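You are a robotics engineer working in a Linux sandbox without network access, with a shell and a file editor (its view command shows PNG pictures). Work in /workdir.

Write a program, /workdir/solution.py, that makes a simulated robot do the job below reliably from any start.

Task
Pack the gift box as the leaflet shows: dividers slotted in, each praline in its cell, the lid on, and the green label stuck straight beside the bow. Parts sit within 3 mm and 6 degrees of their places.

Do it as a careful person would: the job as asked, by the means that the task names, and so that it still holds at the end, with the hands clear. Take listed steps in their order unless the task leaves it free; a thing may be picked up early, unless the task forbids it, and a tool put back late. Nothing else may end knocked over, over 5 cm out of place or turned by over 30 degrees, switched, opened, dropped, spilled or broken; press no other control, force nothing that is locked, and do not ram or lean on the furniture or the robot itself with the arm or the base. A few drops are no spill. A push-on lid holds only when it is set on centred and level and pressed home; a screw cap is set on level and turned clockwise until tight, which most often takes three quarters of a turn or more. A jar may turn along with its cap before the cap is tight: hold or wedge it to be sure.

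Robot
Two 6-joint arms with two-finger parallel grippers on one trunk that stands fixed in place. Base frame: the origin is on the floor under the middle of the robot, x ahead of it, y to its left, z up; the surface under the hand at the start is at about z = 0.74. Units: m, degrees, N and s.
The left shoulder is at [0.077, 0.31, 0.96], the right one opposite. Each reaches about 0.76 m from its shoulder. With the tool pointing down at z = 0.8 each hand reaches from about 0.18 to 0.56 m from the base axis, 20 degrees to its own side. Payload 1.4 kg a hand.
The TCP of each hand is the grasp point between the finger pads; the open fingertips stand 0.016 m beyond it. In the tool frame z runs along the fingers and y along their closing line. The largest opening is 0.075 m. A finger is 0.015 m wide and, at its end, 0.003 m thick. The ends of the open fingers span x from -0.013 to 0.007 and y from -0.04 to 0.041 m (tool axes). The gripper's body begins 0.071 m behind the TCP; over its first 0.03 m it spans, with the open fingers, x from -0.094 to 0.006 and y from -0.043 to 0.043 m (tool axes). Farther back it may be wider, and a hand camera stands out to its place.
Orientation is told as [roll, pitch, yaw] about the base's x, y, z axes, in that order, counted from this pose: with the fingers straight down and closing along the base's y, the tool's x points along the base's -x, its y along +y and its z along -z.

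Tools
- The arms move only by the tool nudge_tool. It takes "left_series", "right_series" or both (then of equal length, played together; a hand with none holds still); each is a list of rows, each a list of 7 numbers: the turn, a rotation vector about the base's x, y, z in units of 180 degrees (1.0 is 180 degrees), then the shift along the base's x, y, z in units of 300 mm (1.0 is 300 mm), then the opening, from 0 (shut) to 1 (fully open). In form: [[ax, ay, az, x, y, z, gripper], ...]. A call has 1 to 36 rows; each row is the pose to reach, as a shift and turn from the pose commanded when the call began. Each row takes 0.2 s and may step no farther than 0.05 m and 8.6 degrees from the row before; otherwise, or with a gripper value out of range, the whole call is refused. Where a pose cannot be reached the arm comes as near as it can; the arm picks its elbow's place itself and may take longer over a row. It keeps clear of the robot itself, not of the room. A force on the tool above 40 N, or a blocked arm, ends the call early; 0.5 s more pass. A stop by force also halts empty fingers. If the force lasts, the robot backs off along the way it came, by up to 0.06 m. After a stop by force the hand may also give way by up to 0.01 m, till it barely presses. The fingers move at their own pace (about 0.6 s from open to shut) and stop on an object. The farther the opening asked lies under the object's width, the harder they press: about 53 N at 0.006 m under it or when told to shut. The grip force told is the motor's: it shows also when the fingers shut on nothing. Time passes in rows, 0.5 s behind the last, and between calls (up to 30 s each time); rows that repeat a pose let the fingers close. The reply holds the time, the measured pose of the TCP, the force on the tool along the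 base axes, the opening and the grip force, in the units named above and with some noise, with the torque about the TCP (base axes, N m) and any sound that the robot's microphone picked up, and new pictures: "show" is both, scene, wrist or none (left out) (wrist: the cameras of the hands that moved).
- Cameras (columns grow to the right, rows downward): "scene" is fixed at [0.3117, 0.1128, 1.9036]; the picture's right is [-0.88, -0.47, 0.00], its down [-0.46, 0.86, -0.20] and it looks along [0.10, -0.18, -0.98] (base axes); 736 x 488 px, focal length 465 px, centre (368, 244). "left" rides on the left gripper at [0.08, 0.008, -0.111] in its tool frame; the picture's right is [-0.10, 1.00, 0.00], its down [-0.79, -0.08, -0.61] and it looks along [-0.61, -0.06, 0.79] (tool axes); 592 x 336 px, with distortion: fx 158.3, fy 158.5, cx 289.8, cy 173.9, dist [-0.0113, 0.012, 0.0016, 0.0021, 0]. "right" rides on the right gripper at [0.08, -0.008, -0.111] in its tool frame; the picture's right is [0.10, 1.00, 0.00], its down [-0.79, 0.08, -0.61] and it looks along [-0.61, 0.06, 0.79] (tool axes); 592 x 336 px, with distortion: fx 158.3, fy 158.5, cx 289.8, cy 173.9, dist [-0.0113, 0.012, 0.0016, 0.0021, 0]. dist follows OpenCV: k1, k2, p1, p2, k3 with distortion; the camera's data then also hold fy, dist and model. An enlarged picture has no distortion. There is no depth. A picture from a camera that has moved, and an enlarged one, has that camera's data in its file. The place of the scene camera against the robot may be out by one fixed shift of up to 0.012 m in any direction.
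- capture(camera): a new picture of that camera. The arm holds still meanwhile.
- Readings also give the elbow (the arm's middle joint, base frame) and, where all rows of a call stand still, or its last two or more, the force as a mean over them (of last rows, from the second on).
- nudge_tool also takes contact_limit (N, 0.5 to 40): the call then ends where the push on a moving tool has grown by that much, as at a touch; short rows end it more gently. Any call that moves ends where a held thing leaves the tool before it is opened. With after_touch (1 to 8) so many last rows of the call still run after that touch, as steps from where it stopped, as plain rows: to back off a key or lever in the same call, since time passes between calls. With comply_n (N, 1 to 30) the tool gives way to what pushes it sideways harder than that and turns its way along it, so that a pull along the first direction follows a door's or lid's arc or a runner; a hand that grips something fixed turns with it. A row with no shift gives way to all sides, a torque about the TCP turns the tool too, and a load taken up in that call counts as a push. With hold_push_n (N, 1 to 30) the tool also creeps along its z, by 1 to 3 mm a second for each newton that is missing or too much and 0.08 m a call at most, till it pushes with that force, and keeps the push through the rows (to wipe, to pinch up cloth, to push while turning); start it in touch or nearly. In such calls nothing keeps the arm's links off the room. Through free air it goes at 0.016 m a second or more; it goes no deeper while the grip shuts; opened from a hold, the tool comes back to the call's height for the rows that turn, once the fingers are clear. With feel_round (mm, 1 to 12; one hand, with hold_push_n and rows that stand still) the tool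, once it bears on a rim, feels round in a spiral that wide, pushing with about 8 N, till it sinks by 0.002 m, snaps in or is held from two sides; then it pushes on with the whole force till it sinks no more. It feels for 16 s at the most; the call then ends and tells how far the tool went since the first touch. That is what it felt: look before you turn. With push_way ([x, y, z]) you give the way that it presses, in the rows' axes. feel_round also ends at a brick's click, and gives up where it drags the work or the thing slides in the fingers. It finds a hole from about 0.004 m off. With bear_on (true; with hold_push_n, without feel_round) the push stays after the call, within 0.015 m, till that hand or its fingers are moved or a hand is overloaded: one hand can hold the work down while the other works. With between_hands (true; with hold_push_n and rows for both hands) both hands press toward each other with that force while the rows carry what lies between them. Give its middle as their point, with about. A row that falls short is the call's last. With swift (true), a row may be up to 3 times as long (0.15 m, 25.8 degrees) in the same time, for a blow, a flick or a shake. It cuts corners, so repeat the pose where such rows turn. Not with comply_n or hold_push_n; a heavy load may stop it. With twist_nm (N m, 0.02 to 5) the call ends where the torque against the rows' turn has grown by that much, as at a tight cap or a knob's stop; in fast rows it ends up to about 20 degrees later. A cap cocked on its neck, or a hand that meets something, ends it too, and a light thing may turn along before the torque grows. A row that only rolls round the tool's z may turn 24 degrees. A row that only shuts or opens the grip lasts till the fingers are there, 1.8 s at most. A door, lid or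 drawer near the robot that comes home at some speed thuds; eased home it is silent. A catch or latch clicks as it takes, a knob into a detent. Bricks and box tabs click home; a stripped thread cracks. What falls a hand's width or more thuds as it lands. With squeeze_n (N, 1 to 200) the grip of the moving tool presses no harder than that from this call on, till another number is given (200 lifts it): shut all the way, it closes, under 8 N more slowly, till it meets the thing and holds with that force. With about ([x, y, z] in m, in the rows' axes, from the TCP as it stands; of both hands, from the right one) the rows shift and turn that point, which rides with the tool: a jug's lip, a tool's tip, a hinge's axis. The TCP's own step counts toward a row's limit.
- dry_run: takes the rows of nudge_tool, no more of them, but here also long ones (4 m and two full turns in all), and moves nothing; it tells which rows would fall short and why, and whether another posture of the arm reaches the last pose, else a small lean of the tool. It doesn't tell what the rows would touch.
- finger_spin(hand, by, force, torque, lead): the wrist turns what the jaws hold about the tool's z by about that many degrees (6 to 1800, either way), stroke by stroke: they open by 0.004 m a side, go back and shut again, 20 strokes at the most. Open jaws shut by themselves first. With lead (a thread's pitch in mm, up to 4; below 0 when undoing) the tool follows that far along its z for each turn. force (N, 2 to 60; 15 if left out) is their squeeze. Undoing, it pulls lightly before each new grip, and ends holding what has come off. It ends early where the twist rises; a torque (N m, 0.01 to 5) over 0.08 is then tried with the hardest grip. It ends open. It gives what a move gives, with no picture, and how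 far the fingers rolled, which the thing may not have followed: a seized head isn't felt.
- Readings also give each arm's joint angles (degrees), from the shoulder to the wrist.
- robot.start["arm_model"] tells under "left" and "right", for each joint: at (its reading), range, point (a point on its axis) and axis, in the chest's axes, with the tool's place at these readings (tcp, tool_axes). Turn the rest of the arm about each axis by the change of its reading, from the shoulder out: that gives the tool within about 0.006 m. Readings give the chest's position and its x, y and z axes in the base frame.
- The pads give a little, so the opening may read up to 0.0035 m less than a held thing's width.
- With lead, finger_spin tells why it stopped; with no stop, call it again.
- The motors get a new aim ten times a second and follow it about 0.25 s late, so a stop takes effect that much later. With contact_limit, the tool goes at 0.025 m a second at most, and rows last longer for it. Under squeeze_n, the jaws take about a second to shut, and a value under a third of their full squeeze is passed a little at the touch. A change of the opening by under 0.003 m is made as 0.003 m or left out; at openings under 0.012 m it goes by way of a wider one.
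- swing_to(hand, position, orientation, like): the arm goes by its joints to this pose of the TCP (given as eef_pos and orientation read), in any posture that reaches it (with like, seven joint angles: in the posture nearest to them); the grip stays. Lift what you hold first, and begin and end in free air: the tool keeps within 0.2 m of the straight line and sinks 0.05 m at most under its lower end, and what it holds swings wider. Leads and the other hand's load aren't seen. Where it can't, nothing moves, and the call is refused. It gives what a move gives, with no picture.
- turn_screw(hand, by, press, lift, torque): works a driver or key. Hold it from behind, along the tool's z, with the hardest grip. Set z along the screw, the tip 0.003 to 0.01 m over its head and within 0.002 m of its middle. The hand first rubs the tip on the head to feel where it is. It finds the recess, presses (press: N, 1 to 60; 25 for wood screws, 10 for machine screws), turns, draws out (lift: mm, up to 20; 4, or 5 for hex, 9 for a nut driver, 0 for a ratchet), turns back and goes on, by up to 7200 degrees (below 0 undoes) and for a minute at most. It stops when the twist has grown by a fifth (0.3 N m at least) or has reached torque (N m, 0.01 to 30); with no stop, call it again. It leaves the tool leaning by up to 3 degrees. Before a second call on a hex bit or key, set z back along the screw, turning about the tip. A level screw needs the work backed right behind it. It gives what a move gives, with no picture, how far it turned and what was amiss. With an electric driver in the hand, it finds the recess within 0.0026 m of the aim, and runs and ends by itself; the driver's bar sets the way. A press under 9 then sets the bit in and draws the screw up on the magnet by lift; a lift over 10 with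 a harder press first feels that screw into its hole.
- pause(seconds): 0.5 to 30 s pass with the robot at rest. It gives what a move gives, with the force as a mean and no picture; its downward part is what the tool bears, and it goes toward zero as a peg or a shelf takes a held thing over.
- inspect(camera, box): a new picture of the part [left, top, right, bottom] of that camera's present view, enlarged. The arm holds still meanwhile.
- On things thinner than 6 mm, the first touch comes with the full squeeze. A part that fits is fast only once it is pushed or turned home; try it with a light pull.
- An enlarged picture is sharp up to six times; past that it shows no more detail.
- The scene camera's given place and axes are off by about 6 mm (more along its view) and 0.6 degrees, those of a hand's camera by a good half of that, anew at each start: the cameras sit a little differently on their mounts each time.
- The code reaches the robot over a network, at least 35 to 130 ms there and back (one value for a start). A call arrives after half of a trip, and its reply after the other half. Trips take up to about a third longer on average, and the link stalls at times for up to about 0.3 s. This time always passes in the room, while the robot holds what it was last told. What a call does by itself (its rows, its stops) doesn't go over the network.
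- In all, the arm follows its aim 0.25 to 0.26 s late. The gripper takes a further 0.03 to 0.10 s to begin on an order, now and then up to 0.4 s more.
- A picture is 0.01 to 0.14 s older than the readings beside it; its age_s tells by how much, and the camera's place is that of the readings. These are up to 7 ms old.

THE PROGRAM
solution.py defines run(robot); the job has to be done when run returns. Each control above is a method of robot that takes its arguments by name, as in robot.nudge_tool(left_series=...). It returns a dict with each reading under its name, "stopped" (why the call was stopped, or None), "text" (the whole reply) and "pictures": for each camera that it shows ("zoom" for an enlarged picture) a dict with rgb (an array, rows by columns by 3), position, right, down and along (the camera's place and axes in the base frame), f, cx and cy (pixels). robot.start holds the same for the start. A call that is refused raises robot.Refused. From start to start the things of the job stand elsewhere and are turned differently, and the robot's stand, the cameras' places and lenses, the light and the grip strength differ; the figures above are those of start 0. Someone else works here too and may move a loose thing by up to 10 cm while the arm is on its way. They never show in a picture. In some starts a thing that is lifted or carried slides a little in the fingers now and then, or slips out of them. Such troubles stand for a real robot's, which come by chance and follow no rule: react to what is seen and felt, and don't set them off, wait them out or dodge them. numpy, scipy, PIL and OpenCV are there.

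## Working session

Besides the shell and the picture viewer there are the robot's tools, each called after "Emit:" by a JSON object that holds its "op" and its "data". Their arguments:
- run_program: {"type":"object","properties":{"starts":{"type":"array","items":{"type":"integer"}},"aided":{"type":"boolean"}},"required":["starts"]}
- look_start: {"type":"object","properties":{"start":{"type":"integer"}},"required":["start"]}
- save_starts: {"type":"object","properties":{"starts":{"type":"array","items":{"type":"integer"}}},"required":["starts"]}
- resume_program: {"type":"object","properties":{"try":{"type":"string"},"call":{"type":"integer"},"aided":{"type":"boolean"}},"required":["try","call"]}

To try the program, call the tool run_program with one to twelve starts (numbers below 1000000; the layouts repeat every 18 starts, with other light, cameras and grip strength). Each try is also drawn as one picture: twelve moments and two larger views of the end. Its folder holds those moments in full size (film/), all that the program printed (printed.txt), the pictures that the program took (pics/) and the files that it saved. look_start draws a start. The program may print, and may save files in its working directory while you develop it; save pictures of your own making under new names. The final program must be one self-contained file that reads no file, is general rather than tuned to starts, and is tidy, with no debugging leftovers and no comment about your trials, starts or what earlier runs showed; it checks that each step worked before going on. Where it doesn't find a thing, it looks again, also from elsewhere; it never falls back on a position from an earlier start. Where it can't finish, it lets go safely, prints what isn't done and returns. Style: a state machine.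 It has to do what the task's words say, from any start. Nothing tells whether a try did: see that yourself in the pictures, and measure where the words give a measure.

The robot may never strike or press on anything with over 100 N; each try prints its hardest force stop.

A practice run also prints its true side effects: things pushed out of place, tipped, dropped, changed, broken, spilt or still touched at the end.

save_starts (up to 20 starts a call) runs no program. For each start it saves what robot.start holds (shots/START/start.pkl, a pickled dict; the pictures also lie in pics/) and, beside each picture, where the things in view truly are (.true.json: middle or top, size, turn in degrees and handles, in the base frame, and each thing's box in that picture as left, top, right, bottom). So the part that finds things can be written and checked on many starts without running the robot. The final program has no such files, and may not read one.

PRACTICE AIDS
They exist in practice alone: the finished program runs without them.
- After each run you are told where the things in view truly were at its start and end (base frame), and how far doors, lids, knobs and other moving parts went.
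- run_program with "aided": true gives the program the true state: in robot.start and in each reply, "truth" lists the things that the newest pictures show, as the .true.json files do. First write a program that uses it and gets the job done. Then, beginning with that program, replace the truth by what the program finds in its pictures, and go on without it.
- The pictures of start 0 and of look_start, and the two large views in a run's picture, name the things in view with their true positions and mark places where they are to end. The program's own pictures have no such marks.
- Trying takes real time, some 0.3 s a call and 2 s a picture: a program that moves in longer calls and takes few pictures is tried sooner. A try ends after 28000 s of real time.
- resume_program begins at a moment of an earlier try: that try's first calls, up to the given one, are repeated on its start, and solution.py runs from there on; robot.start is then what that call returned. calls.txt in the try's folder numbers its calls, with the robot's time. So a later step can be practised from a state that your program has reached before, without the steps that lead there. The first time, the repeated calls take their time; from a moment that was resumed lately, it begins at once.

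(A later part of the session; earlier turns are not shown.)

```bash
cd /workdir; cat src/g_cell.py
```

```text
# ---------------------------------------------------------------------------- the workplace

WORK_AREA = (0.2, 0.84, -0.72, 0.55)
PRALINE_AREA = (0.2, 0.84, -0.3, 0.55)
TRAVEL_HEIGHTS = (0.79, 0.8, 0.81, 0.82, 0.84, 0.87, 0.91)
# Where on the table the cameras are aimed, in this order, to search for each thing.
LOOKOUTS = {BOX: ((0.44, -0.12), (0.33, -0.25), (0.45, 0.05), (0.55, -0.2)),
            RACK: ((0.52, -0.42), (0.44, -0.52), (0.6, -0.32)),
            LID: ((0.6, -0.08), (0.5, -0.2), (0.6, 0.08), (0.38, 0.05)),
            PACKAGE: ((0.36, -0.14), (0.44, -0.04), (0.4, -0.26)),
            LABEL: ((0.52, 0.38), (0.44, 0.44), (0.58, 0.28)),
            Praline: ((0.52, 0.26), (0.36, 0.32), (0.36, 0.08), (0.5, 0.08), (0.66, 0.2), (0.6, 0.0),
                      (0.46, 0.0), (0.3, -0.03), (0.46, -0.2), (0.28, -0.25), (0.26, 0.18), (0.6, 0.4))}


def level(frame):
    return pose(frame[:3, 3], UP * yaw_of(frame))


def raised(frame, by):
    return shift(z=by) @ frame


def grounded(frame):
    """A measured frame, lifted onto the table if the arm's sag makes it seem to lie lower."""
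    return raised(frame, max(TABLE - frame[2, 3], 0))


def resting_pose(arm):
    return arm.facing((0.3, 0.4 * arm.model.side, 0.95), 10)


@dataclass
class Load:
    """What a hand holds: the thing, its frame in the tool's frame and where it is meant to go."""
    arm: Arm
    thing: object
    held: np.ndarray
    goal: object = None

    def __post_init__(self):
        self.width = self.arm.opening

    @property
    def present(self):
        return self.arm.grip == 0 and self.arm.opening > 0.6 * self.width - 0.0003

    @property
    def pose(self):
        return self.arm.pose @ self.held

    def tool(self, frame):
        return frame @ inv(self.held)


class Workplace:
    """The two arms, what they know of the things on the table, and how they look and get about."""

    def __init__(self, robot):
        readings = dict(robot.start)
        self.left, self.right = Arm(robot, readings, "left"), Arm(robot, readings, "right")
        self.known = {}
        self.loose, self.packed, self.slotted, self.blind = [], [], [], []
        self.parked, self.load, self.missing = set(), None, None

    def solids(self, *without):
        """Everything that the hands must keep clear of, but for the things named."""
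        def whole(shape, frame):
            if shape is BOX:
                return box_walls(frame)
            if shape is LABEL:
                return [Solid(at((*apply(frame, (0.038, 0, 0))[:2], TABLE), frame), (0.14, 0.12, DISPENSER_HEIGHT))]
            extra = [Solid(frame, (BOW, 0.02, shape.size[2] + 0.02))] if shape in (LID, PACKAGE) else []
            return [Solid(frame, shape.size)] + extra
        solids = [TABLE_TOP, ROBOT_BASE]
        for shape, frame in self.known.items():
            solids += whole(shape, frame) if shape not in without else []
        for divider in DIVIDERS:
            holder, frame = (BOX, divider.place) if divider in self.slotted else (RACK, divider.slot)
            if holder in self.known and holder not in without and divider not in without:
                solids.append(Solid(self.known[holder] @ frame, divider.size))
        frames = [praline.pose for praline in self.loose if praline not in without]
        frames += [self.known[BOX] @ cell.pose for cell in self.packed if BOX in self.known and cell not in without]
        return solids + [Solid(frame, Praline.size, 0.0145) for frame in frames]

    def cost(self, arm, tool, opening, solids, wanted=0.012):
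        strain = arm.model.strain(tool)
        return strain if np.isinf(strain) else strain + crowding(clearance(tool, hand_spheres(opening), solids), wanted)

    def travel(self, arm, target, lowest=0.81, alone=True):
        """Goes up, across by the joints and down again, as low as the hand and its load stay clear."""
        if alone:
            self.park(self.right if arm is self.left else self.left)
        self.parked.discard(arm.name)
        spheres, solids, start = hand_spheres(round(arm.opening, 3)), self.solids(), arm.pose
        if self.load and self.load.arm is arm:
            spheres, solids = np.vstack([spheres, footprint(self.load.thing, self.load.held)]), self.solids(self.load.thing)
        for height in [height for height in TRAVEL_HEIGHTS if height >= lowest]:
            above, over = (raised(end, max(height - end[2, 3], 0)) for end in (start, target))
            up, down = arm.model.line(start, above, 0.02), arm.model.line(over, target, 0.02)
            count = int(max(np.abs(down[0] - up[-1]).max() / 5, gap(above, over)[0] / 0.04)) + 1
            across = np.linspace(up[-1], arm.model.line(over, over, 1)[0], count + 1)
            if min(clearance(arm.model.forward(q), spheres, solids) for q in across) > 0.012:
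                break
        arm.follow([*up, *across[1:], *down])

    def park(self, arm):
        if arm.name not in self.parked:
            self.travel(arm, resting_pose(arm), 0.84, alone=False)
            self.parked.add(arm.name)

    def viewpoint(self, arm, point, distance, tilt=0, turn=0):
        """A pose from which the camera sees a point this far ahead of the fingers."""
        solids = self.solids()
        options = [(extra / 30, arm.facing(point, tilt + extra, turn) @ shift(z=-distance)) for extra in range(0, 64, 4)]
        return cheapest(options, lambda tool: self.cost(arm, tool, FULL_OPENING, solids, 0.04), "look from there")

    def overview(self, arm, point, distance=0.24):
        """Goes to take a wide picture of the table around a point."""
        self.travel(arm, self.viewpoint(arm, (*point[:2], TABLE), distance))
        return arm.look(apply(arm.pose, [(x, y, 0.24) for x in (0.1, -0.14) for y in (-0.27, 0.27)]), 0)

    def arm_for(self, point):
        return self.left if point[1] > 0.04 and self.left.calibrated else self.right

    def recognise(self, view, shape, area, yaw=0):
        """The fit of a thing that stands somewhere in this area, if the picture shows it."""
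        score, guess = search(view, shape.pattern, area, np.arange(-90, 90, 4) + yaw)
        guess = raised(guess, DISPENSER_HEIGHT if shape is LABEL else 0)
        fit = track(view, shape.edges, guess, [0.015] * 3 + [4] * 3, (24, 12, 6, 3, 2))
        LOG("recognise", shape.name, "%.2f %.2f" % (score, fit.share), V(fit.pose))  #DEV
        return fit if fit.share > shape.share and score > (0.35 if fit.share > 0.85 else 0.55) else None

    def find(self, shape):
        """Searches the table for a thing, beginning where it was last seen."""
        last = self.known.get(shape)
        for point in ([] if last is None else [last[:2, 3]]) + list(LOOKOUTS[shape]):
            view = self.overview(self.arm_for(point), point)
            fit = self.recognise(view, shape, WORK_AREA, 0 if last is None else yaw_of(last))
            if fit:
                self.known[shape], self.missing = level(fit.pose), None
                return self.known[shape]
        raise Setback("the %s is not to be seen" % shape.name)

    def measure(self, arm, shape, view=None):
        """Measures a known thing from where the arm is. Returns how far it is from where it was."""
        last = self.known[shape]
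        view = view or arm.look(apply(last, shape.corners))
        fit = track(view, shape.edges, last, [0.005] * 3 + [1.5] * 3, (16, 8, 4, 2, 2))
        LOG("measure", shape.name, "%.2f" % fit.share, V(fit.pose))  #DEV
        if fit.share < 0.55 or gap(fit.pose, last)[0] > 0.005:
            afresh = self.recognise(view, shape, around(last[:3, 3], 0.12), yaw_of(last))
            fit = afresh if afresh and afresh.share > fit.share + 0.1 else fit
        if fit.share < shape.share:
            self.missing = shape
            raise Setback("the %s is not where it was" % shape.name)
        self.known[shape], self.missing = fit.pose, None
        return norm(apply(fit.pose, shape.corners) - apply(last, shape.corners), axis=1).max()

    def hover(self, arm, shape, target):
        """Goes to target(), a pose that depends on where a thing is, until a look shows the thing there."""
        for _ in range(5):
            self.travel(arm, target())
            if self.measure(arm, shape) < 0.008:
                return
        raise Setback("the %s keeps moving" % shape.name)

    def approach(self, arm, shape, grip, opening):
        """Brings the open fingers to a grip on a known thing, after a last look from just above."""
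        arm.grip = opening / FULL_OPENING
        self.hover(arm, shape, lambda: raised(self.known[shape] @ grip, 0.03))
        target = self.known[shape] @ grip
        arm.line(raised(target, 0.016), step=0.008)
        arm.settle(raised(target, 0.016), 0.003, 0.004, 3)
        arm.line(raised(target, 0.001), step=0.004)
        arm.settle(target, 0.001, 0.0012, 4)

    def let_go(self, arm, opening, rise=0.04):
        if self.load and not self.load.present:
            raise Setback("the hand has lost what it held")
        self.load, width = None, arm.opening
        arm.open_to(max(opening, width + LEAST_OPENING))
        LOG("opened", width, arm.opening)  #DEV
        if arm.opening < width + LEAST_OPENING / 2:
            arm.open_to(width + 2 * LEAST_OPENING)
        arm.line(raised(arm.pose, 0.015), raised(arm.pose, rise), step=0.008)

    def note_pralines(self, view, area=PRALINE_AREA):
        """Brings the list of loose pralines up to date for the part of the table in this picture."""
        def shown(point):
            pixels = view.project(cuboid(0.04, 0.04, 0.025) + point)
            return (area[0] < point[0] - 0.01 < area[1] - 0.02 and area[2] < point[1] - 0.01 < area[3] - 0.02
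                    and view.holds(pixels, 4).all() and view.sample(view.clear, pixels[None]).all())
        solids = [Solid(frame, (*shape.size[:2], 1)) for shape, frame in self.known.items() if shape in (BOX, RACK)]
        fresh = []
        for _, point, kind in sorted(((*spot, kind) for kind in KINDS for spot in kind.spots(view, area)),
                                     key=lambda spot: -spot[0]):
            if (all(solid.distance(point[None])[0] > 0.006 for solid in solids)
                    and all(norm(point - other.pose[:3, 3]) > 0.02 for other in fresh)):
                same = [old for old in self.loose if old.kind is kind and norm(point - old.pose[:3, 3]) < 0.018]
                fresh.append(same[0] if same and same[0] not in fresh else Praline(kind, pose(point)))
        self.loose = fresh + [old for old in self.loose if not shown(old.pose[:3, 3])
                              and all(gap(old.pose, new.pose)[0] > 0.022 for new in fresh)]

    def measure_praline(self, arm, praline):
        """Measures a loose praline from close by. Returns how far it is from where it was."""
        last, kind = praline.pose, praline.kind
        view = arm.look(apply(last, cuboid(*praline.size)), 0.03)
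        near = [point for _, point in kind.spots(view, around(last[:3, 3], 0.04))]
        point = min(near, key=lambda point: norm(point - last[:3, 3]), default=last[:3, 3])
        heights = last[2, 3] + np.array([0, 0.005, -0.005, 0.012, -0.012])
        fit = kind.locate(view, point, heights, (0.015, 0.015, 0.008, 1, 1), yaw_of(last))
        LOG("praline", kind.name, len(near), "%.2f" % fit.share, V(fit.pose))  #DEV
        if fit.share < 0.5:
            self.loose.remove(praline)
            self.blind.append(arm.pose)
            self.note_pralines(self.overview(arm, last[:2, 3], 0.2))
            raise Setback("the %s praline is not where it was" % kind.name)
        praline.pose = level(fit.pose)
        return gap(praline.pose, last)[0]

    def calibrate(self, arm):
        """Learns the arm's camera and joints from its own fingers and from five looks at the box."""
        side = arm.model.side
        arm.open_to(FULL_OPENING)
        self.travel(arm, at((0.36, 0.1 * side, 1.0), rot_y(-15) @ FINGERS_DOWN))
        balance_colours(arm)
        for point in ((0.25, 0.22), (0.27, 0.36), (0.26, 0.08), (0.3, 0.48)):
            self.travel(arm, at((point[0], point[1] * side, 0.88), FINGERS_DOWN))
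            if calibrate_mount(arm):
                break
        else:
            raise Setback("the fingertips are not seen clearly")
        first = BOX not in self.known
        box = self.find(BOX) if first else self.known[BOX]
        box, sightings = at((*box[:2, 3], TABLE), level(box)), []
        for tilt, turn in ((10, 0), (30, -50), (5, 55), (35, 35), (5, -35)):
            self.travel(arm, self.viewpoint(arm, box[:3, 3], 0.21, tilt, turn) @ shift(x=0.03))
            view = arm.look(apply(box, BOX.corners), 0.03)
            fit = self.recognise(view, BOX, around(box[:3, 3], 0.12), yaw_of(box))
            if fit:
                sightings.append((arm.model.inverse(view.tool) - arm.offsets, inv(view.tool) @ fit.pose, fit.covariance))
        if len(sightings) >= 4:
            box, error = calibrate_joints(arm, sightings, box, (0.03, 0.03, 5) if first else (0.003, 0.003, 0.5))
            LOG("calibrated", arm.name, arm.offsets, V(box), "%.1f" % (error * 1e3))  #DEV
            self.known[BOX], arm.calibrated = box, error < 0.004
        if not arm.calibrated:
            raise Setback("the looks at the box do not agree")
```

```bash
cd /workdir; cat src/d_parts.py src/f_room.py
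```

```text
# ---------------------------------------------------------------------------- the parts

TABLE = 0.74
BOX_LENGTH, BOX_WIDTH, BOX_HEIGHT, WALL, FLOOR, PITCH = 0.239, 0.082, 0.030, 0.003, 0.004, 0.039
DIVIDER_HEIGHT, DIVIDER_THICKNESS, RACK_HEIGHT = 0.016, 0.002, 0.010
LABEL_LENGTH, LABEL_WIDTH, DISPENSER_HEIGHT = 0.06, 0.05, 0.076


@dataclass(eq=False)
class Shape:
    """A kind of thing. Its frame lies in the middle of its underside."""
    name: str
    size: tuple
    edges: callable
    pattern: tuple = None
    share: float = 0.45

    @cached_property
    def corners(self):
        return cuboid(*self.size)


def cuboid(length, width, height, foot=0.0):
    return np.array([(x * length / 2, y * width / 2, foot + z * height)
                     for x in (-1, 1) for y in (-1, 1) for z in (0, 1)])


def hand_bodies(opening):
    """Corner points of the convex pieces of the two fingers, in the tool's frame."""
    levels = [[(x, opening / 2 + y, z) for x in (0.006, back) for y in (0, thickness)]
              for z, back, thickness in FINGER_SECTIONS]
    return [np.array(a + b) * [1, side, 1] for side in (-1, 1) for a, b in zip(levels, levels[1:])]


def finger_edges(_eye):
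    """The outline of the fully open fingertips, in the tool's frame."""
    rows = []
    for side in (-1, 1):
        y = FULL_OPENING / 2
        for start, end, inward, step in (
                ((0.006, y + 0.0034, 0.013), (0.006, y + 0.0068, -0.006), (0, -1, 0), 0.001),
                ((0.005, y, 0.0156), (-0.004, y, 0.0156), (0, 1, 0), 0.001),
                ((-0.0062, y, 0.0141), (-0.017, y, 0.0023), (0, 1, 0), 0.001),
                ((0.006, y + 0.0016, 0.016), (0.006, y + 0.0024, 0.016), (0, 0, -1), 0.0004)):
            rows.append(edge(*np.array([start, end, inward]) * [1, side, 1], step, 0))
    return [(np.vstack(rows), "hand", "not hand")]


def pinching_edges(eye):
    """The outline of the nearer fingertip on a thin plate, as seen from the side."""
    y = np.sign(eye[1]) * 0.003
    corners = np.array([(0.006, y, -0.02), (0.006, y, FINGERTIP), (-0.005, y, FINGERTIP), (-0.029, y, -0.009)])
    return [(np.vstack([edge(a, b, corners.mean(0) - a, 0.0007, 0.0015) for a, b in zip(corners, corners[1:])]),
             "hand", "not hand")]


def box_edges(eye):
    """The box's outline, the inner edge of its rim and the borders of its golden floor."""
    outer, rims, floor, rim = [outline(BOX.corners, eye)], [], [], UP * BOX_HEIGHT
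    for k in range(4):
        out, along = rot_z(90 * k)[:3, :2].T

        def side(a, b, height, inward):
            return edge(out * a - along * b + height, out * a + along * b + height, inward)
        a, b = np.roll([BOX_LENGTH / 2 - WALL, BOX_WIDTH / 2 - WALL], k)
        if eye @ out > a:
            floor.append(side(a, b, rim, out))
        elif eye @ out < a - 0.15 * eye[2]:
            rims.append(side(a, b, rim, -UP))
            rows = side(a, b, UP * FLOOR, UP)
            sight = rows[:, :3] + (eye - rows[:, :3]) * (BOX_HEIGHT - FLOOR) / (eye[2] - FLOOR)
            shown = (np.abs(sight[:, :2]) < [BOX_LENGTH / 2 - WALL, BOX_WIDTH / 2 - WALL]).all(1)
            floor.append(rows[shown & (np.abs(wrap(rows[:, :3] @ along, PITCH)) > 0.008)])
    return [(np.vstack(rows), inside, outside) for rows, inside, outside in (
        (outer, "reddish", "not reddish"), (rims, "lining", "not lining"), (floor, "reddish", "gold")) if rows]


def rack_edges(eye):
    return [(outline(RACK.corners, eye), "wood", "not wood gold")]


def label_edges(eye):
    return [(outline(LABEL.corners, eye, 0.001), "label", "not label")]


def label_front_edges(_eye):
    """The label's far edge and the sides next to it, in a frame on that edge."""
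    half = LABEL_WIDTH / 2
    rows = [edge((-0.012, y, 0), (0, y, 0), (0, -y, 0), 0.0005, 0.001) for y in (-half, half)]
    return [(np.vstack(rows + [edge((0, -half, 0), (0, half, 0), (-1, 0, 0), 0.001)]), "label", "not label")]


BOX = Shape("box", (BOX_LENGTH, BOX_WIDTH, BOX_HEIGHT), box_edges, (0.14, [
    ("maroon", BOX_HEIGHT, 1.0, band(BOX_LENGTH, BOX_WIDTH, 0.005)),
    ("maroon", BOX_HEIGHT, -0.5, within(0.2, 0.02)),
    ("gold", BOX_HEIGHT / 2, 0.3, within(0.2, 0.05))]), 0.35)
RACK = Shape("rack", (0.15, 0.26, RACK_HEIGHT), rack_edges, (0.17, [
    ("wood", RACK_HEIGHT, 1.0, band(0.15, 0.26, 0.012)),
    ("wood", RACK_HEIGHT, -0.7, band(0.175, 0.285, 0.012))]))
LABEL = Shape("label", (LABEL_LENGTH, LABEL_WIDTH, 0), label_edges, (0.05, [
    ("label", DISPENSER_HEIGHT, 1.0, band(LABEL_LENGTH, LABEL_WIDTH, 0.008)),
    ("label", DISPENSER_HEIGHT, -0.5, band(LABEL_LENGTH + 0.02, LABEL_WIDTH + 0.02, 0.008)),
    ("label", DISPENSER_HEIGHT, -0.3, within(0.012, 0.02, 0.013))]))


@dataclass(eq=False)
class Divider:
    """A divider with its slot in the rack's frame and its place in the box's frame."""
    length: float
    slot: np.ndarray
    place: np.ndarray

    @property
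    def size(self):
        return self.length, DIVIDER_THICKNESS, DIVIDER_HEIGHT

    def edges(self, eye):
        return [(outline(cuboid(*self.size), eye, 0.001), "gold", "not gold")]


LONG_DIVIDER = Divider(0.232, pose((0.054, 0, FLOOR), UP * 90), shift(z=FLOOR))
SHORT_DIVIDERS = [Divider(0.075, shift(-0.029, 0.05 * k, FLOOR), pose((-PITCH * k, 0, FLOOR), UP * 90))
                  for k in (0, 1, -1, 2, -2)]
DIVIDERS = (LONG_DIVIDER, *SHORT_DIVIDERS)

LID_LENGTH, LID_WIDTH, LID_HEIGHT, LID_WALL, RIBBON, BOW = 0.244, 0.087, 0.015, 0.002, 0.016, 0.061
LID_SEAT = shift(z=0.018)


def ribbon_edges(eye):
    """The lid's ribbon, from the bow down to the foot of the nearer side."""
    near, half, top = np.sign(eye[1]) * (LID_WIDTH / 2 + 0.0008), RIBBON / 2, LID_HEIGHT + 0.0005
    rows = [edge((x, y, top), (x, near, z), (-x, 0, 0), 0.0007, 0.001)
            for x in (-half, half) for y, z in ((0.3 * near, top), (near, 0))]
    end = 0 if abs(eye[1]) > abs(near) else top
    rows.append(edge((-half, near, end), (half, near, end), (0, -near, top - end), 0.0007))
    return [(np.vstack(rows), "gold", "not gold")]


def lid_edges(eye):
    rim = outline(LID.corners, eye, 0.003)
    return [(rim[np.abs(rim[:, 0]) > RIBBON], "not gold", "not gold")] + ribbon_edges(eye)


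def package_edges(eye):
    """Both borders of the box's rim as it shows through the clear lid, and the foot of a wall in plain view."""
    rows = []
    for k in range(4):
        out, along = rot_z(90 * k)[:3, :2].T
        a, b = np.roll([BOX_LENGTH / 2, BOX_WIDTH / 2], k)
        plain = eye @ out > a + 0.4 * eye[2]
        for middle, inward in ((out * (a - WALL) + UP * BOX_HEIGHT, out),
                               (out * a, UP) if plain else (out * a + UP * BOX_HEIGHT, -out)):
            rows.append(edge(middle - along * b, middle + along * b, inward, trim=0.005))
    return [(np.vstack(rows), "veiled", "not veiled")]


def bow_pattern(height):
    return [("gold", height, 0.7, within(RIBBON, LID_WIDTH)), ("gold", height + 0.01, 0.3, within(BOW, RIBBON))]


LID = Shape("lid", (LID_LENGTH, LID_WIDTH, LID_HEIGHT), lid_edges, (
    0.08, bow_pattern(LID_HEIGHT) + [("gold", LID_HEIGHT, -2.0, band(0.12, 0.12, 0.012))]))
PACKAGE = Shape("closed box", (LID_LENGTH, LID_WIDTH, LID_SEAT[2, 3] + LID_HEIGHT), package_edges, (
    0.14, bow_pattern(BOX_HEIGHT)[:1] + [("veiled", BOX_HEIGHT, 0.7, band(BOX_LENGTH, BOX_WIDTH, 0.005))]), 0.35)
LABEL_PLACE, LABEL_FRONT = pose((0.0748, 0, PACKAGE.size[2] + 0.0013), UP * 90), shift(LABEL_LENGTH / 2)


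def turned(profile, sides=28):
    """Corner points of a body with these (radius, height) pairs, given in millimetres."""
    angles = np.radians(90 + np.arange(sides) * 360 / sides)
    return np.array([(r * np.cos(a), r * np.sin(a), z) for r, z in profile for a in angles]) / 1000


def rounded_block(width, height, radius):
    ball = [rot_z(a)[:3, :3] @ rot_y(b)[:3, 0] for a in range(0, 360, 45) for b in range(-90, 91, 45)]
    return (cuboid(width - 2 * radius, width - 2 * radius, height - 2 * radius, radius)[:, None]
            + radius * np.array(ball)).reshape(-1, 3)


DOME = turned(((13.5, 0), (13.5, 11), (12.4, 16), (9.3, 19.8), (4.5, 21.7), (1, 22)))
NUT = turned(((5.3, 17.5), (5.3, 19.6), (3, 21.6)))


@dataclass(eq=False)
class Kind:
    """A kind of praline. It has flats every `flats` degrees and looks the same every `period`."""
    name: str
    colour: str
    body: np.ndarray
    width: float = 0.027
    flats: float = 0
    period: float = 0
    roughness: float = 0.0003

    @property
    def spot_height(self):
        return 0.021 if self.colour == "cream" else 0.012

    def spots(self, view, area):
        rings = ((self.colour, 0.008, 0.75), (self.colour, 0.004, 0.25), (self.colour, 0.02, -1.3), ("label", 0.02, -1.0))
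        if self.colour == "cream":
            rings = ("milk", 0.0012, 1.0), ("not cream", 0.0085, -0.4), ("brown", 0.0085, -1.0)
        return spots(view, rings, self.spot_height, area)

    def resting(self, lean):
        """The praline's own frame when it rests on the origin with its top leaning this far toward x."""
        frame = rot_y(lean) @ shift(z=-0.01)
        return shift(z=-apply(frame, self.body)[:, 2].min()) @ frame

    def locate(self, view, point, heights, spread, yaw=0.0, lean=0):
        """The best fit along the line of sight to a praline at this point, tried at these heights."""
        ray, fits = point + UP * self.spot_height - view.camera[:3, 3], []
        period = 360 if lean % 180 else self.flats
        for height in heights:
            guess = pose(point + ray * (height - point[2]) / ray[2], UP * yaw)
            fits.append(self.fit(view, guess, (*spread, 15 if period else 0.1), np.arange(0, period or 1, 15), lean=lean))
            if fits[-1].share > 0.8:
                break
        return max(fits, key=lambda fit: fit.share)

    def fit(self, view, guess, spread, yaws=(0,), on_gold=False, lean=0):
        """Fits the patch of colour first and the exact outline then. A white praline's patch is its nut."""
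        white = self.colour == "cream"
        body, nut = (apply(self.resting(lean), corners) for corners in (self.body, NUT))

        def patch(eye):
            if white:
                return [(outline(nut, eye, 0.0005), "brown", "not brown")]
            return [(outline(body, eye, 0.001), *(("not gold", "gold") if on_gold else (self.colour, "not " + self.colour)))]

        def exact(eye):
            rim = outline(body, eye, 0.001)
            return [(rim, "any", "any")] + patch(eye) if white else [(rim, "any", "any" if on_gold else "not " + self.colour)]
        size = view.focal / norm(guess[:3, 3] - view.camera[:3, 3])
        reaches = [max(2.0, reach * size) for reach in (0.007, 0.004, 0.002, 0.001)]
        rough = max((track(view, patch, guess @ rot_z(yaw), spread, reaches, None, self.roughness) for yaw in yaws),
                    key=lambda fit: fit.share)
        fit = track(view, exact, at(guess[:3, 3], rough.pose), spread, (reaches[-1], 3, 2), rough.pose, self.roughness)
        fit.share = min(fit.share, 3 * rough.share)
        if self.period > self.flats and not lean:
            x, y = np.meshgrid(*[np.linspace(-0.008, 0.008, 33)] * 2)
            top = view.sample(view.light, view.project(apply(fit.pose, np.stack([x, y, np.full_like(x, 0.0208)], -1))))
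            fit.pose = fit.pose @ rot_z(90 * (len(yaws) > 1 and top.mean(1).std() > top.mean(0).std()))
        return fit


KINDS = (Kind("dark dome", "dark", DOME * 0.989),
         Kind("white nut", "cream", turned(((12.8, 0), (13.5, 16.2), (12.3, 18)))),
         Kind("square milk", "milk", rounded_block(0.0247, 0.02, 0.002), 0.025, 90, 180),
         Kind("pink fluted", "pink", DOME, roughness=0.0008),
         Kind("green pistachio", "green", turned(((14.6, 0), (14.6, 16.5), (11.75, 20.6)), 6), 0.025, 60, 60),
         Kind("red dome", "red", DOME * 0.984))


@dataclass(eq=False)
class Praline:
    kind: Kind
    pose: np.ndarray
    lean: float = 0
    staged: bool = False
    size = (0.029, 0.029, 0.022)


# The leaflet's back row from left to right, then its front row; places are in the box's frame.
CELLS = ([Praline(kind, shift((k - 2.5) * PITCH, PITCH / 2, FLOOR)) for k, kind in enumerate(KINDS)]
         + [Praline(kind, shift((k - 2.5) * PITCH, -PITCH / 2, FLOOR)) for k, kind in enumerate(KINDS[::-1])])


# ---------------------------------------------------------------------------- keeping clear


@dataclass
class Solid:
    """An upright block with rounded vertical edges that stands on its frame's origin."""
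    frame: np.ndarray
    size: tuple
    radius: float = 0.0

    def distance(self, points):
        local = (points - self.frame[:3, 3]) @ self.frame[:3, :3]
        flat = np.abs(local[:, :2]) - np.array(self.size[:2]) / 2 + self.radius
        beside = norm(np.maximum(flat, 0), axis=1) + np.minimum(flat.max(1), 0) - self.radius
        above = local[:, 2] - self.size[2]
        return np.hypot(np.maximum(beside, 0), np.maximum(above, 0)) + np.minimum(np.maximum(beside, above), 0)


TABLE_TOP = Solid(shift(z=TABLE), (9, 9, 0))
ROBOT_BASE = Solid(shift(z=TABLE), (0.33, 0.85, 0.113))


@lru_cache(maxsize=None)
def hand_spheres(opening):
    """The hand as rows of (x, y, z, radius) in the tool's frame."""
    depths, backs, thicknesses = FINGER_SECTIONS[::-1].T
    rows = []
    for z in (FINGERTIP, 0.011, 0.006, 0.0, -0.008, -0.018, -0.03, -0.048, -0.068):
        back, thickness = np.interp(z, depths, backs), np.interp(z, depths, thicknesses)
        for x in np.linspace(0.006, back, 3 + int(-back / 0.012)):
            rows += [(x, side * (opening / 2 + y), z, 0) for side in (-1, 1) for y in (0, thickness)]
    rows += [(x, y, -0.086, 0.016) for x in (-0.08, -0.044, -0.008) for y in (-0.03, 0, 0.03)]
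    rows += [(-0.044, 0, z, 0.04) for z in (-0.13, -0.17, -0.21)]
    rows += [(x, 0, -0.121, 0.008) for x in (0.02, 0.04, 0.06)] + [(0.088, 0, -0.121, 0.019)]
    return np.array(rows)


def clearance(tool, spheres, solids):
    points = apply(tool, spheres[:, :3])
    return min((solid.distance(points) - spheres[:, 3]).min() for solid in solids)


def crowding(room, wanted):
    """What it costs to have less room than wanted; touching is out of the question."""
    return np.inf if room < 0.0005 else 4 * max(1 - room / wanted, 0) ** 2


def best_of(options, cost, slack=0.0):
    """The lowest total cost, to within the slack, and its choice.

    An option is (base cost, *choice), and cost(*choice) adds to it.
    """
    lowest, best = np.inf, None
    for base, *choice in sorted(options, key=lambda option: option[0]):
        if base + slack >= lowest:
            break
        total = base + cost(*choice)
        if total < lowest:
            lowest, best = total, choice
    return lowest, best


def cheapest(options, cost, what, slack=0.0):
    best = best_of(options, cost, slack)[1]
    if best is None:
        raise Setback("there is no way to " + what)
    return best[0] if len(best) == 1 else best


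def box_walls(box):
    walls = [(shift(y=side * (BOX_WIDTH - WALL) / 2), (BOX_LENGTH, WALL, BOX_HEIGHT)) for side in (-1, 1)]
    walls += [(shift(x=side * (BOX_LENGTH - WALL) / 2), (WALL, BOX_WIDTH, BOX_HEIGHT)) for side in (-1, 1)]
    return [Solid(box @ frame, size) for frame, size in walls]


def footprint(thing, frame=np.eye(4), step=0.02):
    """Points all over the underside of a thing, as spheres without a radius."""
    xs, ys = (np.linspace(-side / 2, side / 2, 2 + int(side / step)) for side in thing.size[:2])
    return np.pad(apply(frame, [(x, y, 0.002) for x in xs for y in ys]), ((0, 0), (0, 1)))


def plate_grip(along, depth, tilt, turn):
    """The tool on an upright plate that runs along x, with the fingers' lowest corner at this height."""
    lean = rot_z(turn) @ rot_y(-tilt) @ FINGERS_DOWN @ shift(z=-FINGERTIP)
    return shift(along, 0, depth + 0.006 * abs(np.sin(np.radians(tilt)))) @ lean


def label_grip(pitch):
    """The tool on the label's free end, with the fingers sloping down to it at this angle."""
    return shift(0.012 - LABEL_LENGTH / 2) @ rot_y(pitch - 90) @ rot_z(90) @ FINGERS_DOWN @ shift(z=-FINGERTIP)


def round_grip(direction, tilt, height):
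    """The tool round an upright axis, with the fingers' lowest corner at this height."""
    lean = rot_z(direction) @ rot_y(-tilt) @ FINGERS_DOWN @ shift(z=0.004 - FINGERTIP)
    return shift(z=height - apply(lean, (0.006, 0, FINGERTIP))[2]) @ lean


def hook_grip(direction, tilt, roll, beyond):
    """The shut fingers, lying flat, with their tips this far beyond a praline's axis and just under its top."""
    return rot_z(direction) @ shift(beyond, 0, 0.016) @ rot_y(-tilt) @ rot_z(roll) @ FINGERS_DOWN @ shift(z=-FINGERTIP)
```

```bash
cd /workdir; cat src/b_arm.py; cat tmp/lg.sh tmp/sum.sh
```

```text
# ---------------------------------------------------------------------------- the arms

FINGERS_DOWN = rot_y(180)
FULL_OPENING, LEAST_OPENING = 0.075, 0.0035
FINGERTIP = 0.016
# A finger's cross-sections along the tool's z: (z, x of its slanted edge, thickness).
FINGER_SECTIONS = np.array([(FINGERTIP, -0.005, 0.003), (-0.009, -0.029, 0.008),
                            (-0.03, -0.052, 0.017), (-0.068, -0.094, 0.027)])
UPPER_ARM, FOREARM, WRIST = 0.264, (0.245, 0.06), 0.074
WRIST_TO_TCP = shift(0.1663, 0, -0.044) @ rot_y(90)
TCP_TO_WRIST = inv(WRIST_TO_TCP)
JOINT_LOW = np.array([-148, -88, 22, -88, 2, -118.0])
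JOINT_HIGH = np.array([173, 118, 175, 88, 178, 118.0])
COMFORT = np.array([20, 20, 40, 20, 20, 20.0])
FRICTION_BAND = np.array([0.3, 1.15, 0.75, 0.62, 0.65, 0.6])
ALL_BUT_ELBOW, SMOOTH_JOINTS = [0, 1, 3, 4, 5], [0, 3, 4, 5]


class Kinematics:
    """Closed-form model of one arm; side is 1 for the left and -1 for the right one."""

    def __init__(self, side, displacement=0.0):
        self.side = side
        self.shoulder = np.array([0.06, 0.3 * side, 0.96]) + displacement

    def forward(self, q):
        s = self.side
        return (pose(self.shoulder, (0, 0, -s * q[0])) @ pose((0.02, 0, 0), (0, q[1], 0))
                @ pose((0, 0, UPPER_ARM), (0, q[2] - 90, 0))
                @ pose((FOREARM[0], 0, FOREARM[1]), (0, q[3], 0))
                @ pose((WRIST, 0, 0), (0, 0, s * (q[4] - 90))) @ rot_x(-s * q[5]) @ WRIST_TO_TCP)

    def inverse(self, tool):
        wrist = tool @ TCP_TO_WRIST
        x, y, z = (wrist[:3, 3] - self.shoulder).tolist()
        azimuth = heading((x, y))
        m = (rot_z(-azimuth) @ wrist).tolist()
        pitch = math.atan2(-m[2][0], m[0][0])
        swing, roll = heading((math.hypot(m[0][0], m[2][0]), m[1][0])), heading((m[1][1], -m[1][2]))
        out, rise = math.hypot(x, y) - 0.02 - WRIST * math.cos(pitch), z + WRIST * math.sin(pitch)
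        a, b, d = UPPER_ARM, math.hypot(*FOREARM), math.hypot(out, rise)
        bend, lift = (math.degrees(math.acos(max(-1, min(cosine, 1))))
                      for cosine in ((d * d - a * a - b * b) / (2 * a * b), (a * a + d * d - b * b) / (2 * a * d)))
        upper, elbow = 90 - heading((out, rise)) - lift, bend + heading(FOREARM)
        return np.array([-self.side * azimuth, upper, elbow, math.degrees(pitch) - upper - elbow + 90,
                         90 + self.side * swing, -self.side * roll])

    def nearest(self, tool, q, free, height_weight=1.0):
        """Joint angles that put the TCP at the tool's position, moving only the free joints."""
        def miss(angles):
            now = self.forward(angles)
            return np.r_[(tool[:3, 3] - now[:3, 3]) * [1e3, 1e3, 1e3 * height_weight],
                         rotation_vector(tool @ inv(now)) * [0.3, 0.3, 1.5]]
        q = q.copy()
        for _ in range(2):
            error = miss(q)
            slopes = np.array([error - miss(q + 0.01 * np.eye(6)[j]) for j in free]).T / 0.01
            q[free] += np.linalg.lstsq(slopes, error, rcond=None)[0]
        return q

    def strain(self, tool):
        """What it costs to hold this pose: nothing while all joints are well within their range."""
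        q = self.inverse(tool)
        margins = np.minimum(q - JOINT_LOW, JOINT_HIGH - q)
        return np.inf if margins.min() < 2 else float(np.square(np.maximum(1 - margins / COMFORT, 0)).sum())

    def line(self, start, end, step):
        distance, angle = gap(start, end)
        count = int(max(distance / step, angle / 6)) + 1
        return [np.clip(self.inverse(blend(start, end, (k + 1) / count)), JOINT_LOW, JOINT_HIGH)
                for k in range(count)]

    def azimuth(self, point):
        return heading(np.asarray(point)[:2] - self.shoulder[:2])

    def radius(self, point):
        return norm(np.asarray(point)[:2] - self.shoulder[:2])


class Arm:
    """Moves one arm. Each joint is led by its friction band, so that it stops where it should.

    Poses and joint angles are the readings corrected by the joints' calibrated offsets.
    """

    def __init__(self, robot, readings, name):
        self.robot, self.readings, self.name = robot, readings, name
        self.stated = self.model = Kinematics(1 if name == "left" else -1)
        self.offsets, self.calibrated = np.zeros(6), False
        if "pictures" not in readings or name not in readings["pictures"]: return  #DEV
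        self.command = self.reading
        self.lens = readings["pictures"][name]
        self.stated_mount = self.mount = inv(self.reading) @ stated_camera(self.lens)
        self.gains = np.ones(3)
        self.grip = min(1.0, self.opening / FULL_OPENING)
        self.lead = {1: FRICTION_BAND.copy(), -1: -FRICTION_BAND}

    @property
    def reading(self):
        roll, pitch, yaw = self.readings[self.name + "_orientation"]
        return at(self.readings[self.name + "_eef_pos"],
                  rot_z(yaw) @ rot_y(pitch) @ rot_x(roll) @ FINGERS_DOWN)

    @property
    def joints(self):
        return self.stated.inverse(self.reading) + self.offsets

    @property
    def pose(self):
        return self.model.forward(self.joints)

    @property
    def opening(self):
        return self.readings[self.name + "_opening"]

    @property
    def slack(self):
        """The command's offset at which no joint is pushed either way."""
        return (self.lead[1] + self.lead[-1]) / 2

    def send(self, commands, **options):
        """Plays commanded poses, split up to fit the row limits."""
        poses, last = [], self.command
        for target in commands:
            distance, angle = gap(last, target)
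            count = int(max(distance / 0.048, angle / 8.3)) + 1
            poses += [blend(last, target, (k + 1) / count) for k in range(count)]
            last = target
        fell_short = False
        for first in range(0, len(poses), 36):
            part = poses[first:first + 36]
            rows = [[*rotation_vector(p @ inv(self.command)) / 180,
                     *(p[:3, 3] - self.command[:3, 3]) / 0.3, self.grip] for p in part]
            reply = self.robot.nudge_tool(**{self.name + "_series": np.array(rows).tolist()}, **options)
            self.readings.update(reply)
            self.command = part[-1]
            if reply["stopped"]:
                self.command = self.reading
                self.lead = {1: FRICTION_BAND.copy(), -1: -FRICTION_BAND}
                raise Setback(reply["stopped"])
            fell_short |= "out of reach" in reply["text"]
        if fell_short:
            self.command = self.reading
            self.swing(self.pose)

    def follow(self, path, free=True):
        """Follows a path of joint angles and eases off. In free air it learns from where it came to rest."""
        last, way, commands = self.joints, np.zeros(6), []
        for q in path:
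            moving = np.abs(q - last) > 0.06
            way = np.where(moving, np.sign(q - last), way)
            last = np.where(moving, q, last)
            leads = np.where(way > 0, self.lead[1], np.where(way < 0, self.lead[-1], self.slack))
            commands.append(self.stated.forward(last + leads - self.offsets))
        commands += [commands[-1]] * 2 + [self.stated.forward(last + self.slack - self.offsets)]
        self.send(commands)
        lesson = np.clip(0.5 * (last - self.joints), -0.25, 0.25) * free
        for sign in (1, -1):
            learned = self.lead[sign] + np.where(way == sign, lesson, 0)
            self.lead[sign] = sign * np.clip(sign * learned, 0.4 * FRICTION_BAND, 1.9 * FRICTION_BAND)

    def line(self, *targets, step=0.03, free=True):
        """Moves the TCP along straight lines, at most step metres per row."""
        stops = (self.pose, *targets)
        self.follow([q for a, b in zip(stops, targets) for q in self.model.line(a, b, step)], free)

    def creep(self, target, step=0.003):
        """A short, slow and exact move. The elbow, which sticks and jumps, stays as it is."""
        start, q, path = self.pose, self.joints, []
        count = int(gap(start, target)[0] / step) + 1
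        for k in range(count):
            q = self.model.nearest(blend(start, target, (k + 1) / count), q, ALL_BUT_ELBOW)
            path.append(q)
        self.follow(path)

    def settle(self, target, sideways=0.0005, height=0.0015, tries=6):
        """Repeats small corrections, each with the smoothest joints that can make it."""
        for _ in range(tries):
            off = target[:3, 3] - self.pose[:3, 3]
            turn = rotation_vector(target @ inv(self.pose))
            LOG("  settle", off * 1e3, turn)  #DEV
            if norm(turn[:2]) > 1.3 or norm(off) > 0.008:
                self.line(target, step=0.01)
            elif abs(off[2]) > height or norm(off[:2]) > sideways or abs(turn[2]) > 0.3:
                smooth = self.model.nearest(target, self.joints, SMOOTH_JOINTS, 0.05)
                if abs(self.model.forward(smooth)[2, 3] - target[2, 3]) < height:
                    self.follow([smooth])
                else:
                    self.creep(target)
            else:
                break

    def swing(self, target):
        """Goes by the joints, in free air. This also tells where the command stands."""
        joints = self.model.inverse(target) - self.offsets
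        command = self.stated.forward(joints)
        turn = command @ inv(FINGERS_DOWN)
        angles = np.degrees([np.arctan2(turn[2, 1], turn[2, 2]), -np.arcsin(turn[2, 0]),
                             np.arctan2(turn[1, 0], turn[0, 0])])
        self.readings.update(self.robot.swing_to(
            hand=self.name, position=command[:3, 3].tolist(), orientation=angles.tolist(),
            like=np.insert(joints, 2, 0).tolist()))
        self.command = command

    def open_to(self, width, **options):
        self.grip = float(np.clip(width / FULL_OPENING, 0, 1))
        self.send([self.command], **options)

    def close(self, force=200):
        """Shuts the fingers and returns the width at which they stop."""
        self.open_to(0, squeeze_n=force)
        return self.opening

    def facing(self, point, tilt, turn=0.0):
        """The tool at a point, leaning away from the shoulder and rolled round its own axis."""
        return at(point, rot_z(self.model.azimuth(point)) @ rot_y(-tilt) @ rot_z(turn) @ FINGERS_DOWN)

    def look(self, points, border=0.01):
        """An enlarged picture of the hand camera that takes in these points."""
        seen = apply(inv(self.pose @ self.mount), points).reshape(-1, 3)
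        depth = np.maximum(seen[:, 2:], 0.05)
        pixels = seen[:, :2] / depth * self.lens["f"] + [self.lens["cx"], self.lens["cy"]]
        size, margin = np.array(self.lens["rgb"].shape[1::-1]), border * self.lens["f"] / depth
        low, high = (pixels - margin).min(0), (pixels + margin).max(0)
        half = size / 2 * np.clip(((high - low) / size).max(), 1 / 5, 0.9)
        middle = np.clip((low + high) / 2, half, size - half)
        box = np.r_[middle - half, middle + half].round().astype(int).tolist()
        picture = self.robot.inspect(camera=self.name, box=box)["pictures"]["zoom"]
        joints = self.stated.inverse(stated_camera(picture) @ inv(self.stated_mount)) + self.offsets
        tool = self.model.forward(joints)
        return View(picture, tool @ self.mount, tool, self.opening, self.gains)
#!/bin/bash
# lg.sh run_start from to [exclude]
grep -v "${4:-settle\|STATE choose}" /workdir/runs/$1/log.txt | awk -F'[][]' -v a=$2 -v b=$3 '$2>=a && $2<=b' | sed "s/, -\?0\.0\]/]/; s/, -\?0\.0, -\?0\.0//; s/ praline//; s/; the commanded.*//; s/STATE \([a-z_]*\) .*/>\1/" | cut -c1-${W:-130}
#!/bin/bash
# sum.sh run [pattern]
for d in /workdir/runs/$1_start*; do echo "== $(basename $d)"; grep "SETB\|DROP\|${2:-check \|stray\|raked\|in cell\|final\|lid rel}" $d/log.txt | sed "s/, 0\.0\|, -0\.0//g; s/SETBACK/!!/; s/; the commanded.*//; s/ praline//" | cut -c1-150; done
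```

```bash
cd /workdir; for s in 90 91 93 95 96 97 98 99 102 105 106 107; do echo "== $s"; grep "check \|release\|in cell" runs/035_start$s/log.txt | sed "s/, 0\.0\|, -0\.0//g; s/ praline//" | grep -v STATE | awk '{print}' | grep -A0 "check" | cut -c1-110 | awk '{printf "%s | ", $0} END {print ""}' | sed 's/check //g; s/dark dome/dk/g; s/white nut/wh/g; s/square milk/sq/g; s/pink fluted/pk/g; s/green pistachio/gr/g; s/red dome/rd/g; s/ None//g' | cut -c1-900; done
```

```text
== 90
[265] sq 1.00 [-0.3, 0.9, 0.2]  | -- | [293] dk 0.79 [0.7, 0.3]  | -- | [325] pk 1.00 [0.0, -2.6]  | -- | [339] pk 1.00 [1.0, -0.4]  | -- | [370] rd 0.68 [-1.4, -0.3, 0.1]  | -- | [398] wh 0.96 [-0.8, -0.1]  | -- | [431] gr 1.00 [-0.2, 0.6, -0.1, 0.1]  | -- | [461] sq 1.00 [0.7, 0.8, 0.2, 0.2]  | -- | [488] dk 1.00 [-0.0, 0.4, 0.1]  | [516] rd 1.00 [-1.4, 2.5, 0.1]  | -- | [535] rd 0.70 [0.1, 1.0, 0.1]  | -- | [565] pk 0.99 [0.0, 0.7]  | -- | [596] wh 0.96 [0.2, 0.1, -0.1]  | -- | [681] gr 1.00 [0.8, 0.6, -0.7]  | 
== 91
[270] dk 0.77 [2.2, -0.1]  | -- | [289] dk 0.79 [2.6, -0.9]  | -- | [311] dk 0.75 [3.8, -0.8]  | -- | [334] dk 0.86 [4.4, -1.2]  | -- | [357] dk 0.79 [3.7, -1.9]  | [362] dk 0.93 [4.2, -1.9]  | -- | [384] dk 0.96 [2.6, -0.9, 0.1]  | -- | [414] sq 1.00 [0.1, -1.2, 0.2]  | -- | [444] rd 0.59 [-0.9]  | -- | [475] pk 1.00 [0.5, 0.7]  | -- | [507] wh 0.96 [0.3, -0.3, -0.1]  | -- | [540] gr 1.00 [-0.1, 0.9, -0.1, -0.7]  | -- | [571] sq 1.00 [0.4, 0.7, 0.2, -0.2]  | -- | [601] dk 1.00 [-0.9, 0.9, 0.1]  | -- | [628] rd 1.00 [2.0, -2.1]  | -- | [648] rd 1.00 [2.5, -1.9]  | -- | [669] rd 1.00 [3.6, -2.2]  | -- | [690] rd 1.00 [3.5, -2.3]  | -- | [711] rd 1.00 [3.4, -2.4]  | [716] rd 1.00 [3.1, -2.3]  | -- | [736] rd 1.00 [1.7, -2.8]  | [741] rd 1.00 [1.7, -2.9]  | -- | [758] rd 1.00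 [0.1, -0.6]  | -- | [789] pk 1.00 [-1.4, 0.7]  | -- | [815] wh 0.64 [-0.2, -0.2, -0.1]  | -- | [848] gr 1.00 [0.4, 2
== 93
[274] sq 1.00 [-0.4, 0.9, 0.2, 179.8]  | -- | [325] dk 0.77 [-1.9, 0.9, 0.1]  | -- | [345] dk 0.68 [-1.0, 0.2]  | -- | [373] rd 0.61 [0.3, 0.3]  | -- | [405] pk 1.00 [0.1, -0.3]  | -- | [432] wh 0.95 [0.4, -0.8, -0.1]  | -- | [469] gr 1.00 [1.0, -0.7, -0.2, 0.5]  | -- | [498] dk 0.95 [-0.1, 0.1]  | -- | [533] rd 0.55 [3.9, -0.8]  | -- | [553] rd 0.50 [3.2, -0.8]  | -- | [573] rd 0.54 [4.0, -2.6]  | -- | [594] rd 0.59 [2.5, -1.2]  | -- | [614] rd 0.64 [4.0, -2.3]  | [619] rd 0.59 [4.1, -2.3]  | -- | [640] rd 0.11 [1.4, -0.4]  | [648] rd 0.64 [5.4, -2.5]  | [653] rd 0.54 [4.6, -3.0]  | -- | [672] rd 0.11 [0.2, 0.1]  | [680] rd 0.11 [-0.1, -0.1]  | [688] rd 0.11 [0.5]  | [696] rd 0.11 [0.4, 0.3]  | [704] rd 0.11 [0.4, 1.1]  | [712] rd 0.11 [-0.0, 0.5]  | [720] rd 0.11 [0.4, 1.0]  | 
== 95
[346] dk 0.73 [0.5, -0.9, 0.1]  | -- | [377] sq 0.60 [-0.6, 0.9, 0.1, 180.0]  | -- | [485] rd 0.11 [-0.4, 0.3]  | [493] rd 0.11 [-0.6, 0.5]  | [501] rd 0.11 [-0.3, -0.5]  | [509] rd 0.11 [-0.2, -0.6]  | [517] rd 0.11 [-0.7, 0.3]  | 
== 96
[280] sq 0.74 [-0.8, 1.7, 0.1, 0.1]  | -- | [309] dk 0.75 [-2.3, -2.5, 0.1]  | -- | [325] dk 0.82 [-0.1, -4.1]  | -- | [345] dk 0.80 [-0.0, -4.8]  | -- | [366] dk 0.82 [0.8, -5.2]  | -- | [387] dk 0.80 [1.1, -5.3]  | [392] dk 0.79 [1.2, -5.4]  | -- | [411] dk 0.70 [1.7, -0.6]  | -- | [442] rd 0.59 [-0.3, -1.4]  | -- | [471] pk 1.00 [0.7, 0.4]  | -- | [498] wh 0.79 [0.4, 1.1, -0.1]  | -- | [548] gr 0.86 [0.8, 2.0, -0.1, -1.1]  | -- | [562] gr 0.85 [1.4, -1.5, -0.1, -0.2]  | -- | [595] sq 0.75 [1.0, -1.3, 0.1, 0.1]  | -- | [628] dk 1.00 [-0.4, -0.5, 0.1]  | -- | [660] rd 0.52 [3.4, -3.1]  | -- | [680] rd 0.48 [3.4, -3.3]  | [695] rd 0.05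 [0.0, 0.4]  | [703] rd 0.11 [-0.2, 0.5]  | [711] rd 0.05 [0.5, -0.3]  | [719] rd 0.11 [0.5, -0.2]  | [727] rd 0.11 [0.4, -0.5]  | [735] rd 0.11 [0.1, 0.5]  | [743] rd 0.11 [-0.4, 0.6]  | [751] rd 0.54 [3.4, -4.9]  | -- | [768] rd 0.57 [0.9, -1.1]  | -- | [
== 97
[281] dk 0.71 [0.2, -0.4, 0.1]  | -- | [309] sq 1.00 [-0.7, -0.2, 0.2, 0.2]  | -- | [341] rd 0.73 [-0.1, 2.0, 0.1]  | -- | [370] pk 1.00 [0.1, -0.1]  | -- | [421] wh 0.87 [-0.3, -0.9, -0.1]  | -- | [452] gr 1.00 [-0.8, 2.3, -0.6]  | -- | [466] gr 1.00 [0.2, -2.4, -0.1, -1.9]  | -- | [486] gr 1.00 [0.6, -1.3, -2.0]  | -- | [512] dk 1.00 [0.1, -1.0, 0.1]  | -- | [543] sq 0.98 [1.8, -0.8, 0.2, 0.1]  | -- | [576] rd 0.80 [-0.1, -0.8, 0.1]  | -- | [604] pk 1.00 [0.3, -0.4]  | -- | [645] wh 0.94 [-0.3, 0.6, -0.1]  | -- | [694] gr 1.00 [1.3, -0.1, 0.2]  | 
== 98
[263] sq 1.00 [-0.3, 0.6, 0.2, -180.0]  | -- | [292] dk 0.71 [-0.1, -0.8]  | -- | [323] rd 0.64 [0.0, 0.4]  | -- | [351] pk 1.00 [-0.4, 0.4]  | -- | [380] wh 0.94 [0.1, -0.4, -0.1]  | -- | [408] gr 1.00 [-0.6, 1.1, -0.1, -0.3]  | -- | [435] sq 1.00 [0.8, 0.7]  | -- | [462] dk 1.00 [0.5, 0.3, 0.1]  | -- | [491] rd 0.62 [-0.3, 0.4]  | -- | [527] pk 1.00 [-0.6, -0.8]  | -- | [556] wh 0.74 [1.0, -0.6, -0.1]  | -- | [588] gr 1.00 [1.1, -0.3, 0.6]  | 
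== 99
[303] dk 0.71 [0.6, 0.7]  | -- | [337] sq 1.00 [1.9, 0.3, 0.2, -0.2]  | -- | [366] rd 0.57 [-1.1, 0.7]  | -- | [402] pk 1.00 [0.7, 0.2]  | -- | [436] wh 0.92 [-0.2, -0.4, -0.1]  | -- | [464] gr 1.00 [0.4, 1.6, -0.1, 0.1]  | -- | [496] sq 1.00 [0.2, -1.0, 0.1, -0.1]  | -- | [525] dk 0.98 [-0.5, 0.9, 0.1]  | -- | [554] rd 0.62 [0.1, 0.9]  | -- | [589] pk 1.00 [0.2, -0.4]  | -- | [618] wh 0.89 [0.5, -0.1, -0.1]  | -- | [653] gr 1.00 [0.5, 0.3, -0.2]  | 
== 102
[258] sq 0.99 [1.0, -0.4, 0.2]  | -- | [286] rd 0.59 [0.4, -0.8]  | -- | [315] dk 0.73 [-0.4, 0.6, 0.1]  | -- | [348] pk 1.00 [-0.1, -0.8]  | -- | [408] gr 1.00 [0.0, 1.1, -0.1, 0.4]  | -- | [458] wh 0.85 [-0.8, -0.2, -0.1]  | -- | [501] rd 1.00 [2.1, 0.7, 0.1]  | -- | [518] rd 0.71 [1.3, -0.2, 0.1]  | -- | [546] dk 1.00 [-0.7, 0.8, 0.1]  | -- | [582] pk 1.00 [0.4, -0.8]  | -- | [634] sq 0.98 [-0.3, 1.2, 0.1, 179.6]  | -- | [664] gr 1.00 [1.0, 0.2, -0.1, 1.1]  | -- | [691] wh 0.68 [0.1, -0.6, -0.1]  | 
== 105
[286] sq 1.00 [0.8, -0.4, 0.2, 1.3]  | -- | [315] dk 0.70 [-0.4, -0.5, 0.1]  | -- | [343] rd 0.52 [-0.1, 0.1]  | -- | [374] pk 1.00 [-0.5, -0.1]  | -- | [402] wh 0.86 [0.9, -0.1, -0.1]  | -- | [441] gr 1.00 [0.9, 2.4, 60.0]  | -- | [455] gr 1.00 [-0.7, -0.1, -0.1]  | -- | [486] sq 1.00 [-0.5, -0.5, 0.2, 0.3]  | -- | [532] rd 0.62 [-0.9, 0.8]  | -- | [587] dk 0.29 [0.4, -3.9]  | -- | [658] pk 1.00 [0.0, -1.4]  | -- | [687] wh 0.66 [0.3, -0.4, -0.1]  | -- | [720] gr 0.98 [-0.0, 2.3, -0.1, 0.2]  | -- | [732] gr 0.67 [-1.1, -0.2, -0.1, -0.5]  | 
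== 106
[281] dk 0.95 [-0.2, -1.1, 0.1]  | -- | [319] sq 1.00 [0.0, -0.3, 0.1, -0.3]  | -- | [352] rd 0.57 [-0.6, -0.3]  | -- | [384] pk 1.00 [-0.0, -0.3]  | -- | [415] wh 0.94 [-0.8, 0.2, -0.1]  | -- | [447] gr 0.43 [-0.8, -0.2, 6.9]  | -- | [461] gr 0.44 [-0.2, -0.5, 2.6]  | -- | [487] dk 0.98 [-0.0, 1.0]  | -- | [520] rd 0.61 [1.2, -0.4]  | -- | [554] sq 0.92 [1.1, 0.7, 0.1, 179.6]  | -- | [631] pk 0.99 [-0.1, 0.1]  | -- | [663] wh 0.97 [0.1, 0.1, -0.1]  | -- | [696] gr 1.00 [0.6, 0.3, -0.2]  | 
== 107
[260] sq 0.99 [-1.2, -0.3, 0.2, 179.3]  | -- | [291] dk 0.82 [0.1, 0.3, 0.1]  | -- | [323] rd 0.59 [0.1, -1.1]  | -- | [349] pk 1.00 [-0.5, -0.2]  | -- | [381] wh 0.82 [-0.0, 0.6, -0.1]  | -- | [414] gr 1.00 [-0.3, 1.5, -0.1, -0.3]  | -- | [445] sq 0.89 [0.2, 1.0, 0.1, -0.4]  | -- | [473] dk 0.59 [-0.0, -1.2]  | -- | [506] rd 0.46 [1.5]  | -- | [534] pk 1.00 [-1.1, -0.7]  | -- | [565] wh 0.81 [0.5, -0.2, -0.1]  | -- | [591] gr 1.00 [0.3, 1.7, -0.1, -0.2]  | 
```

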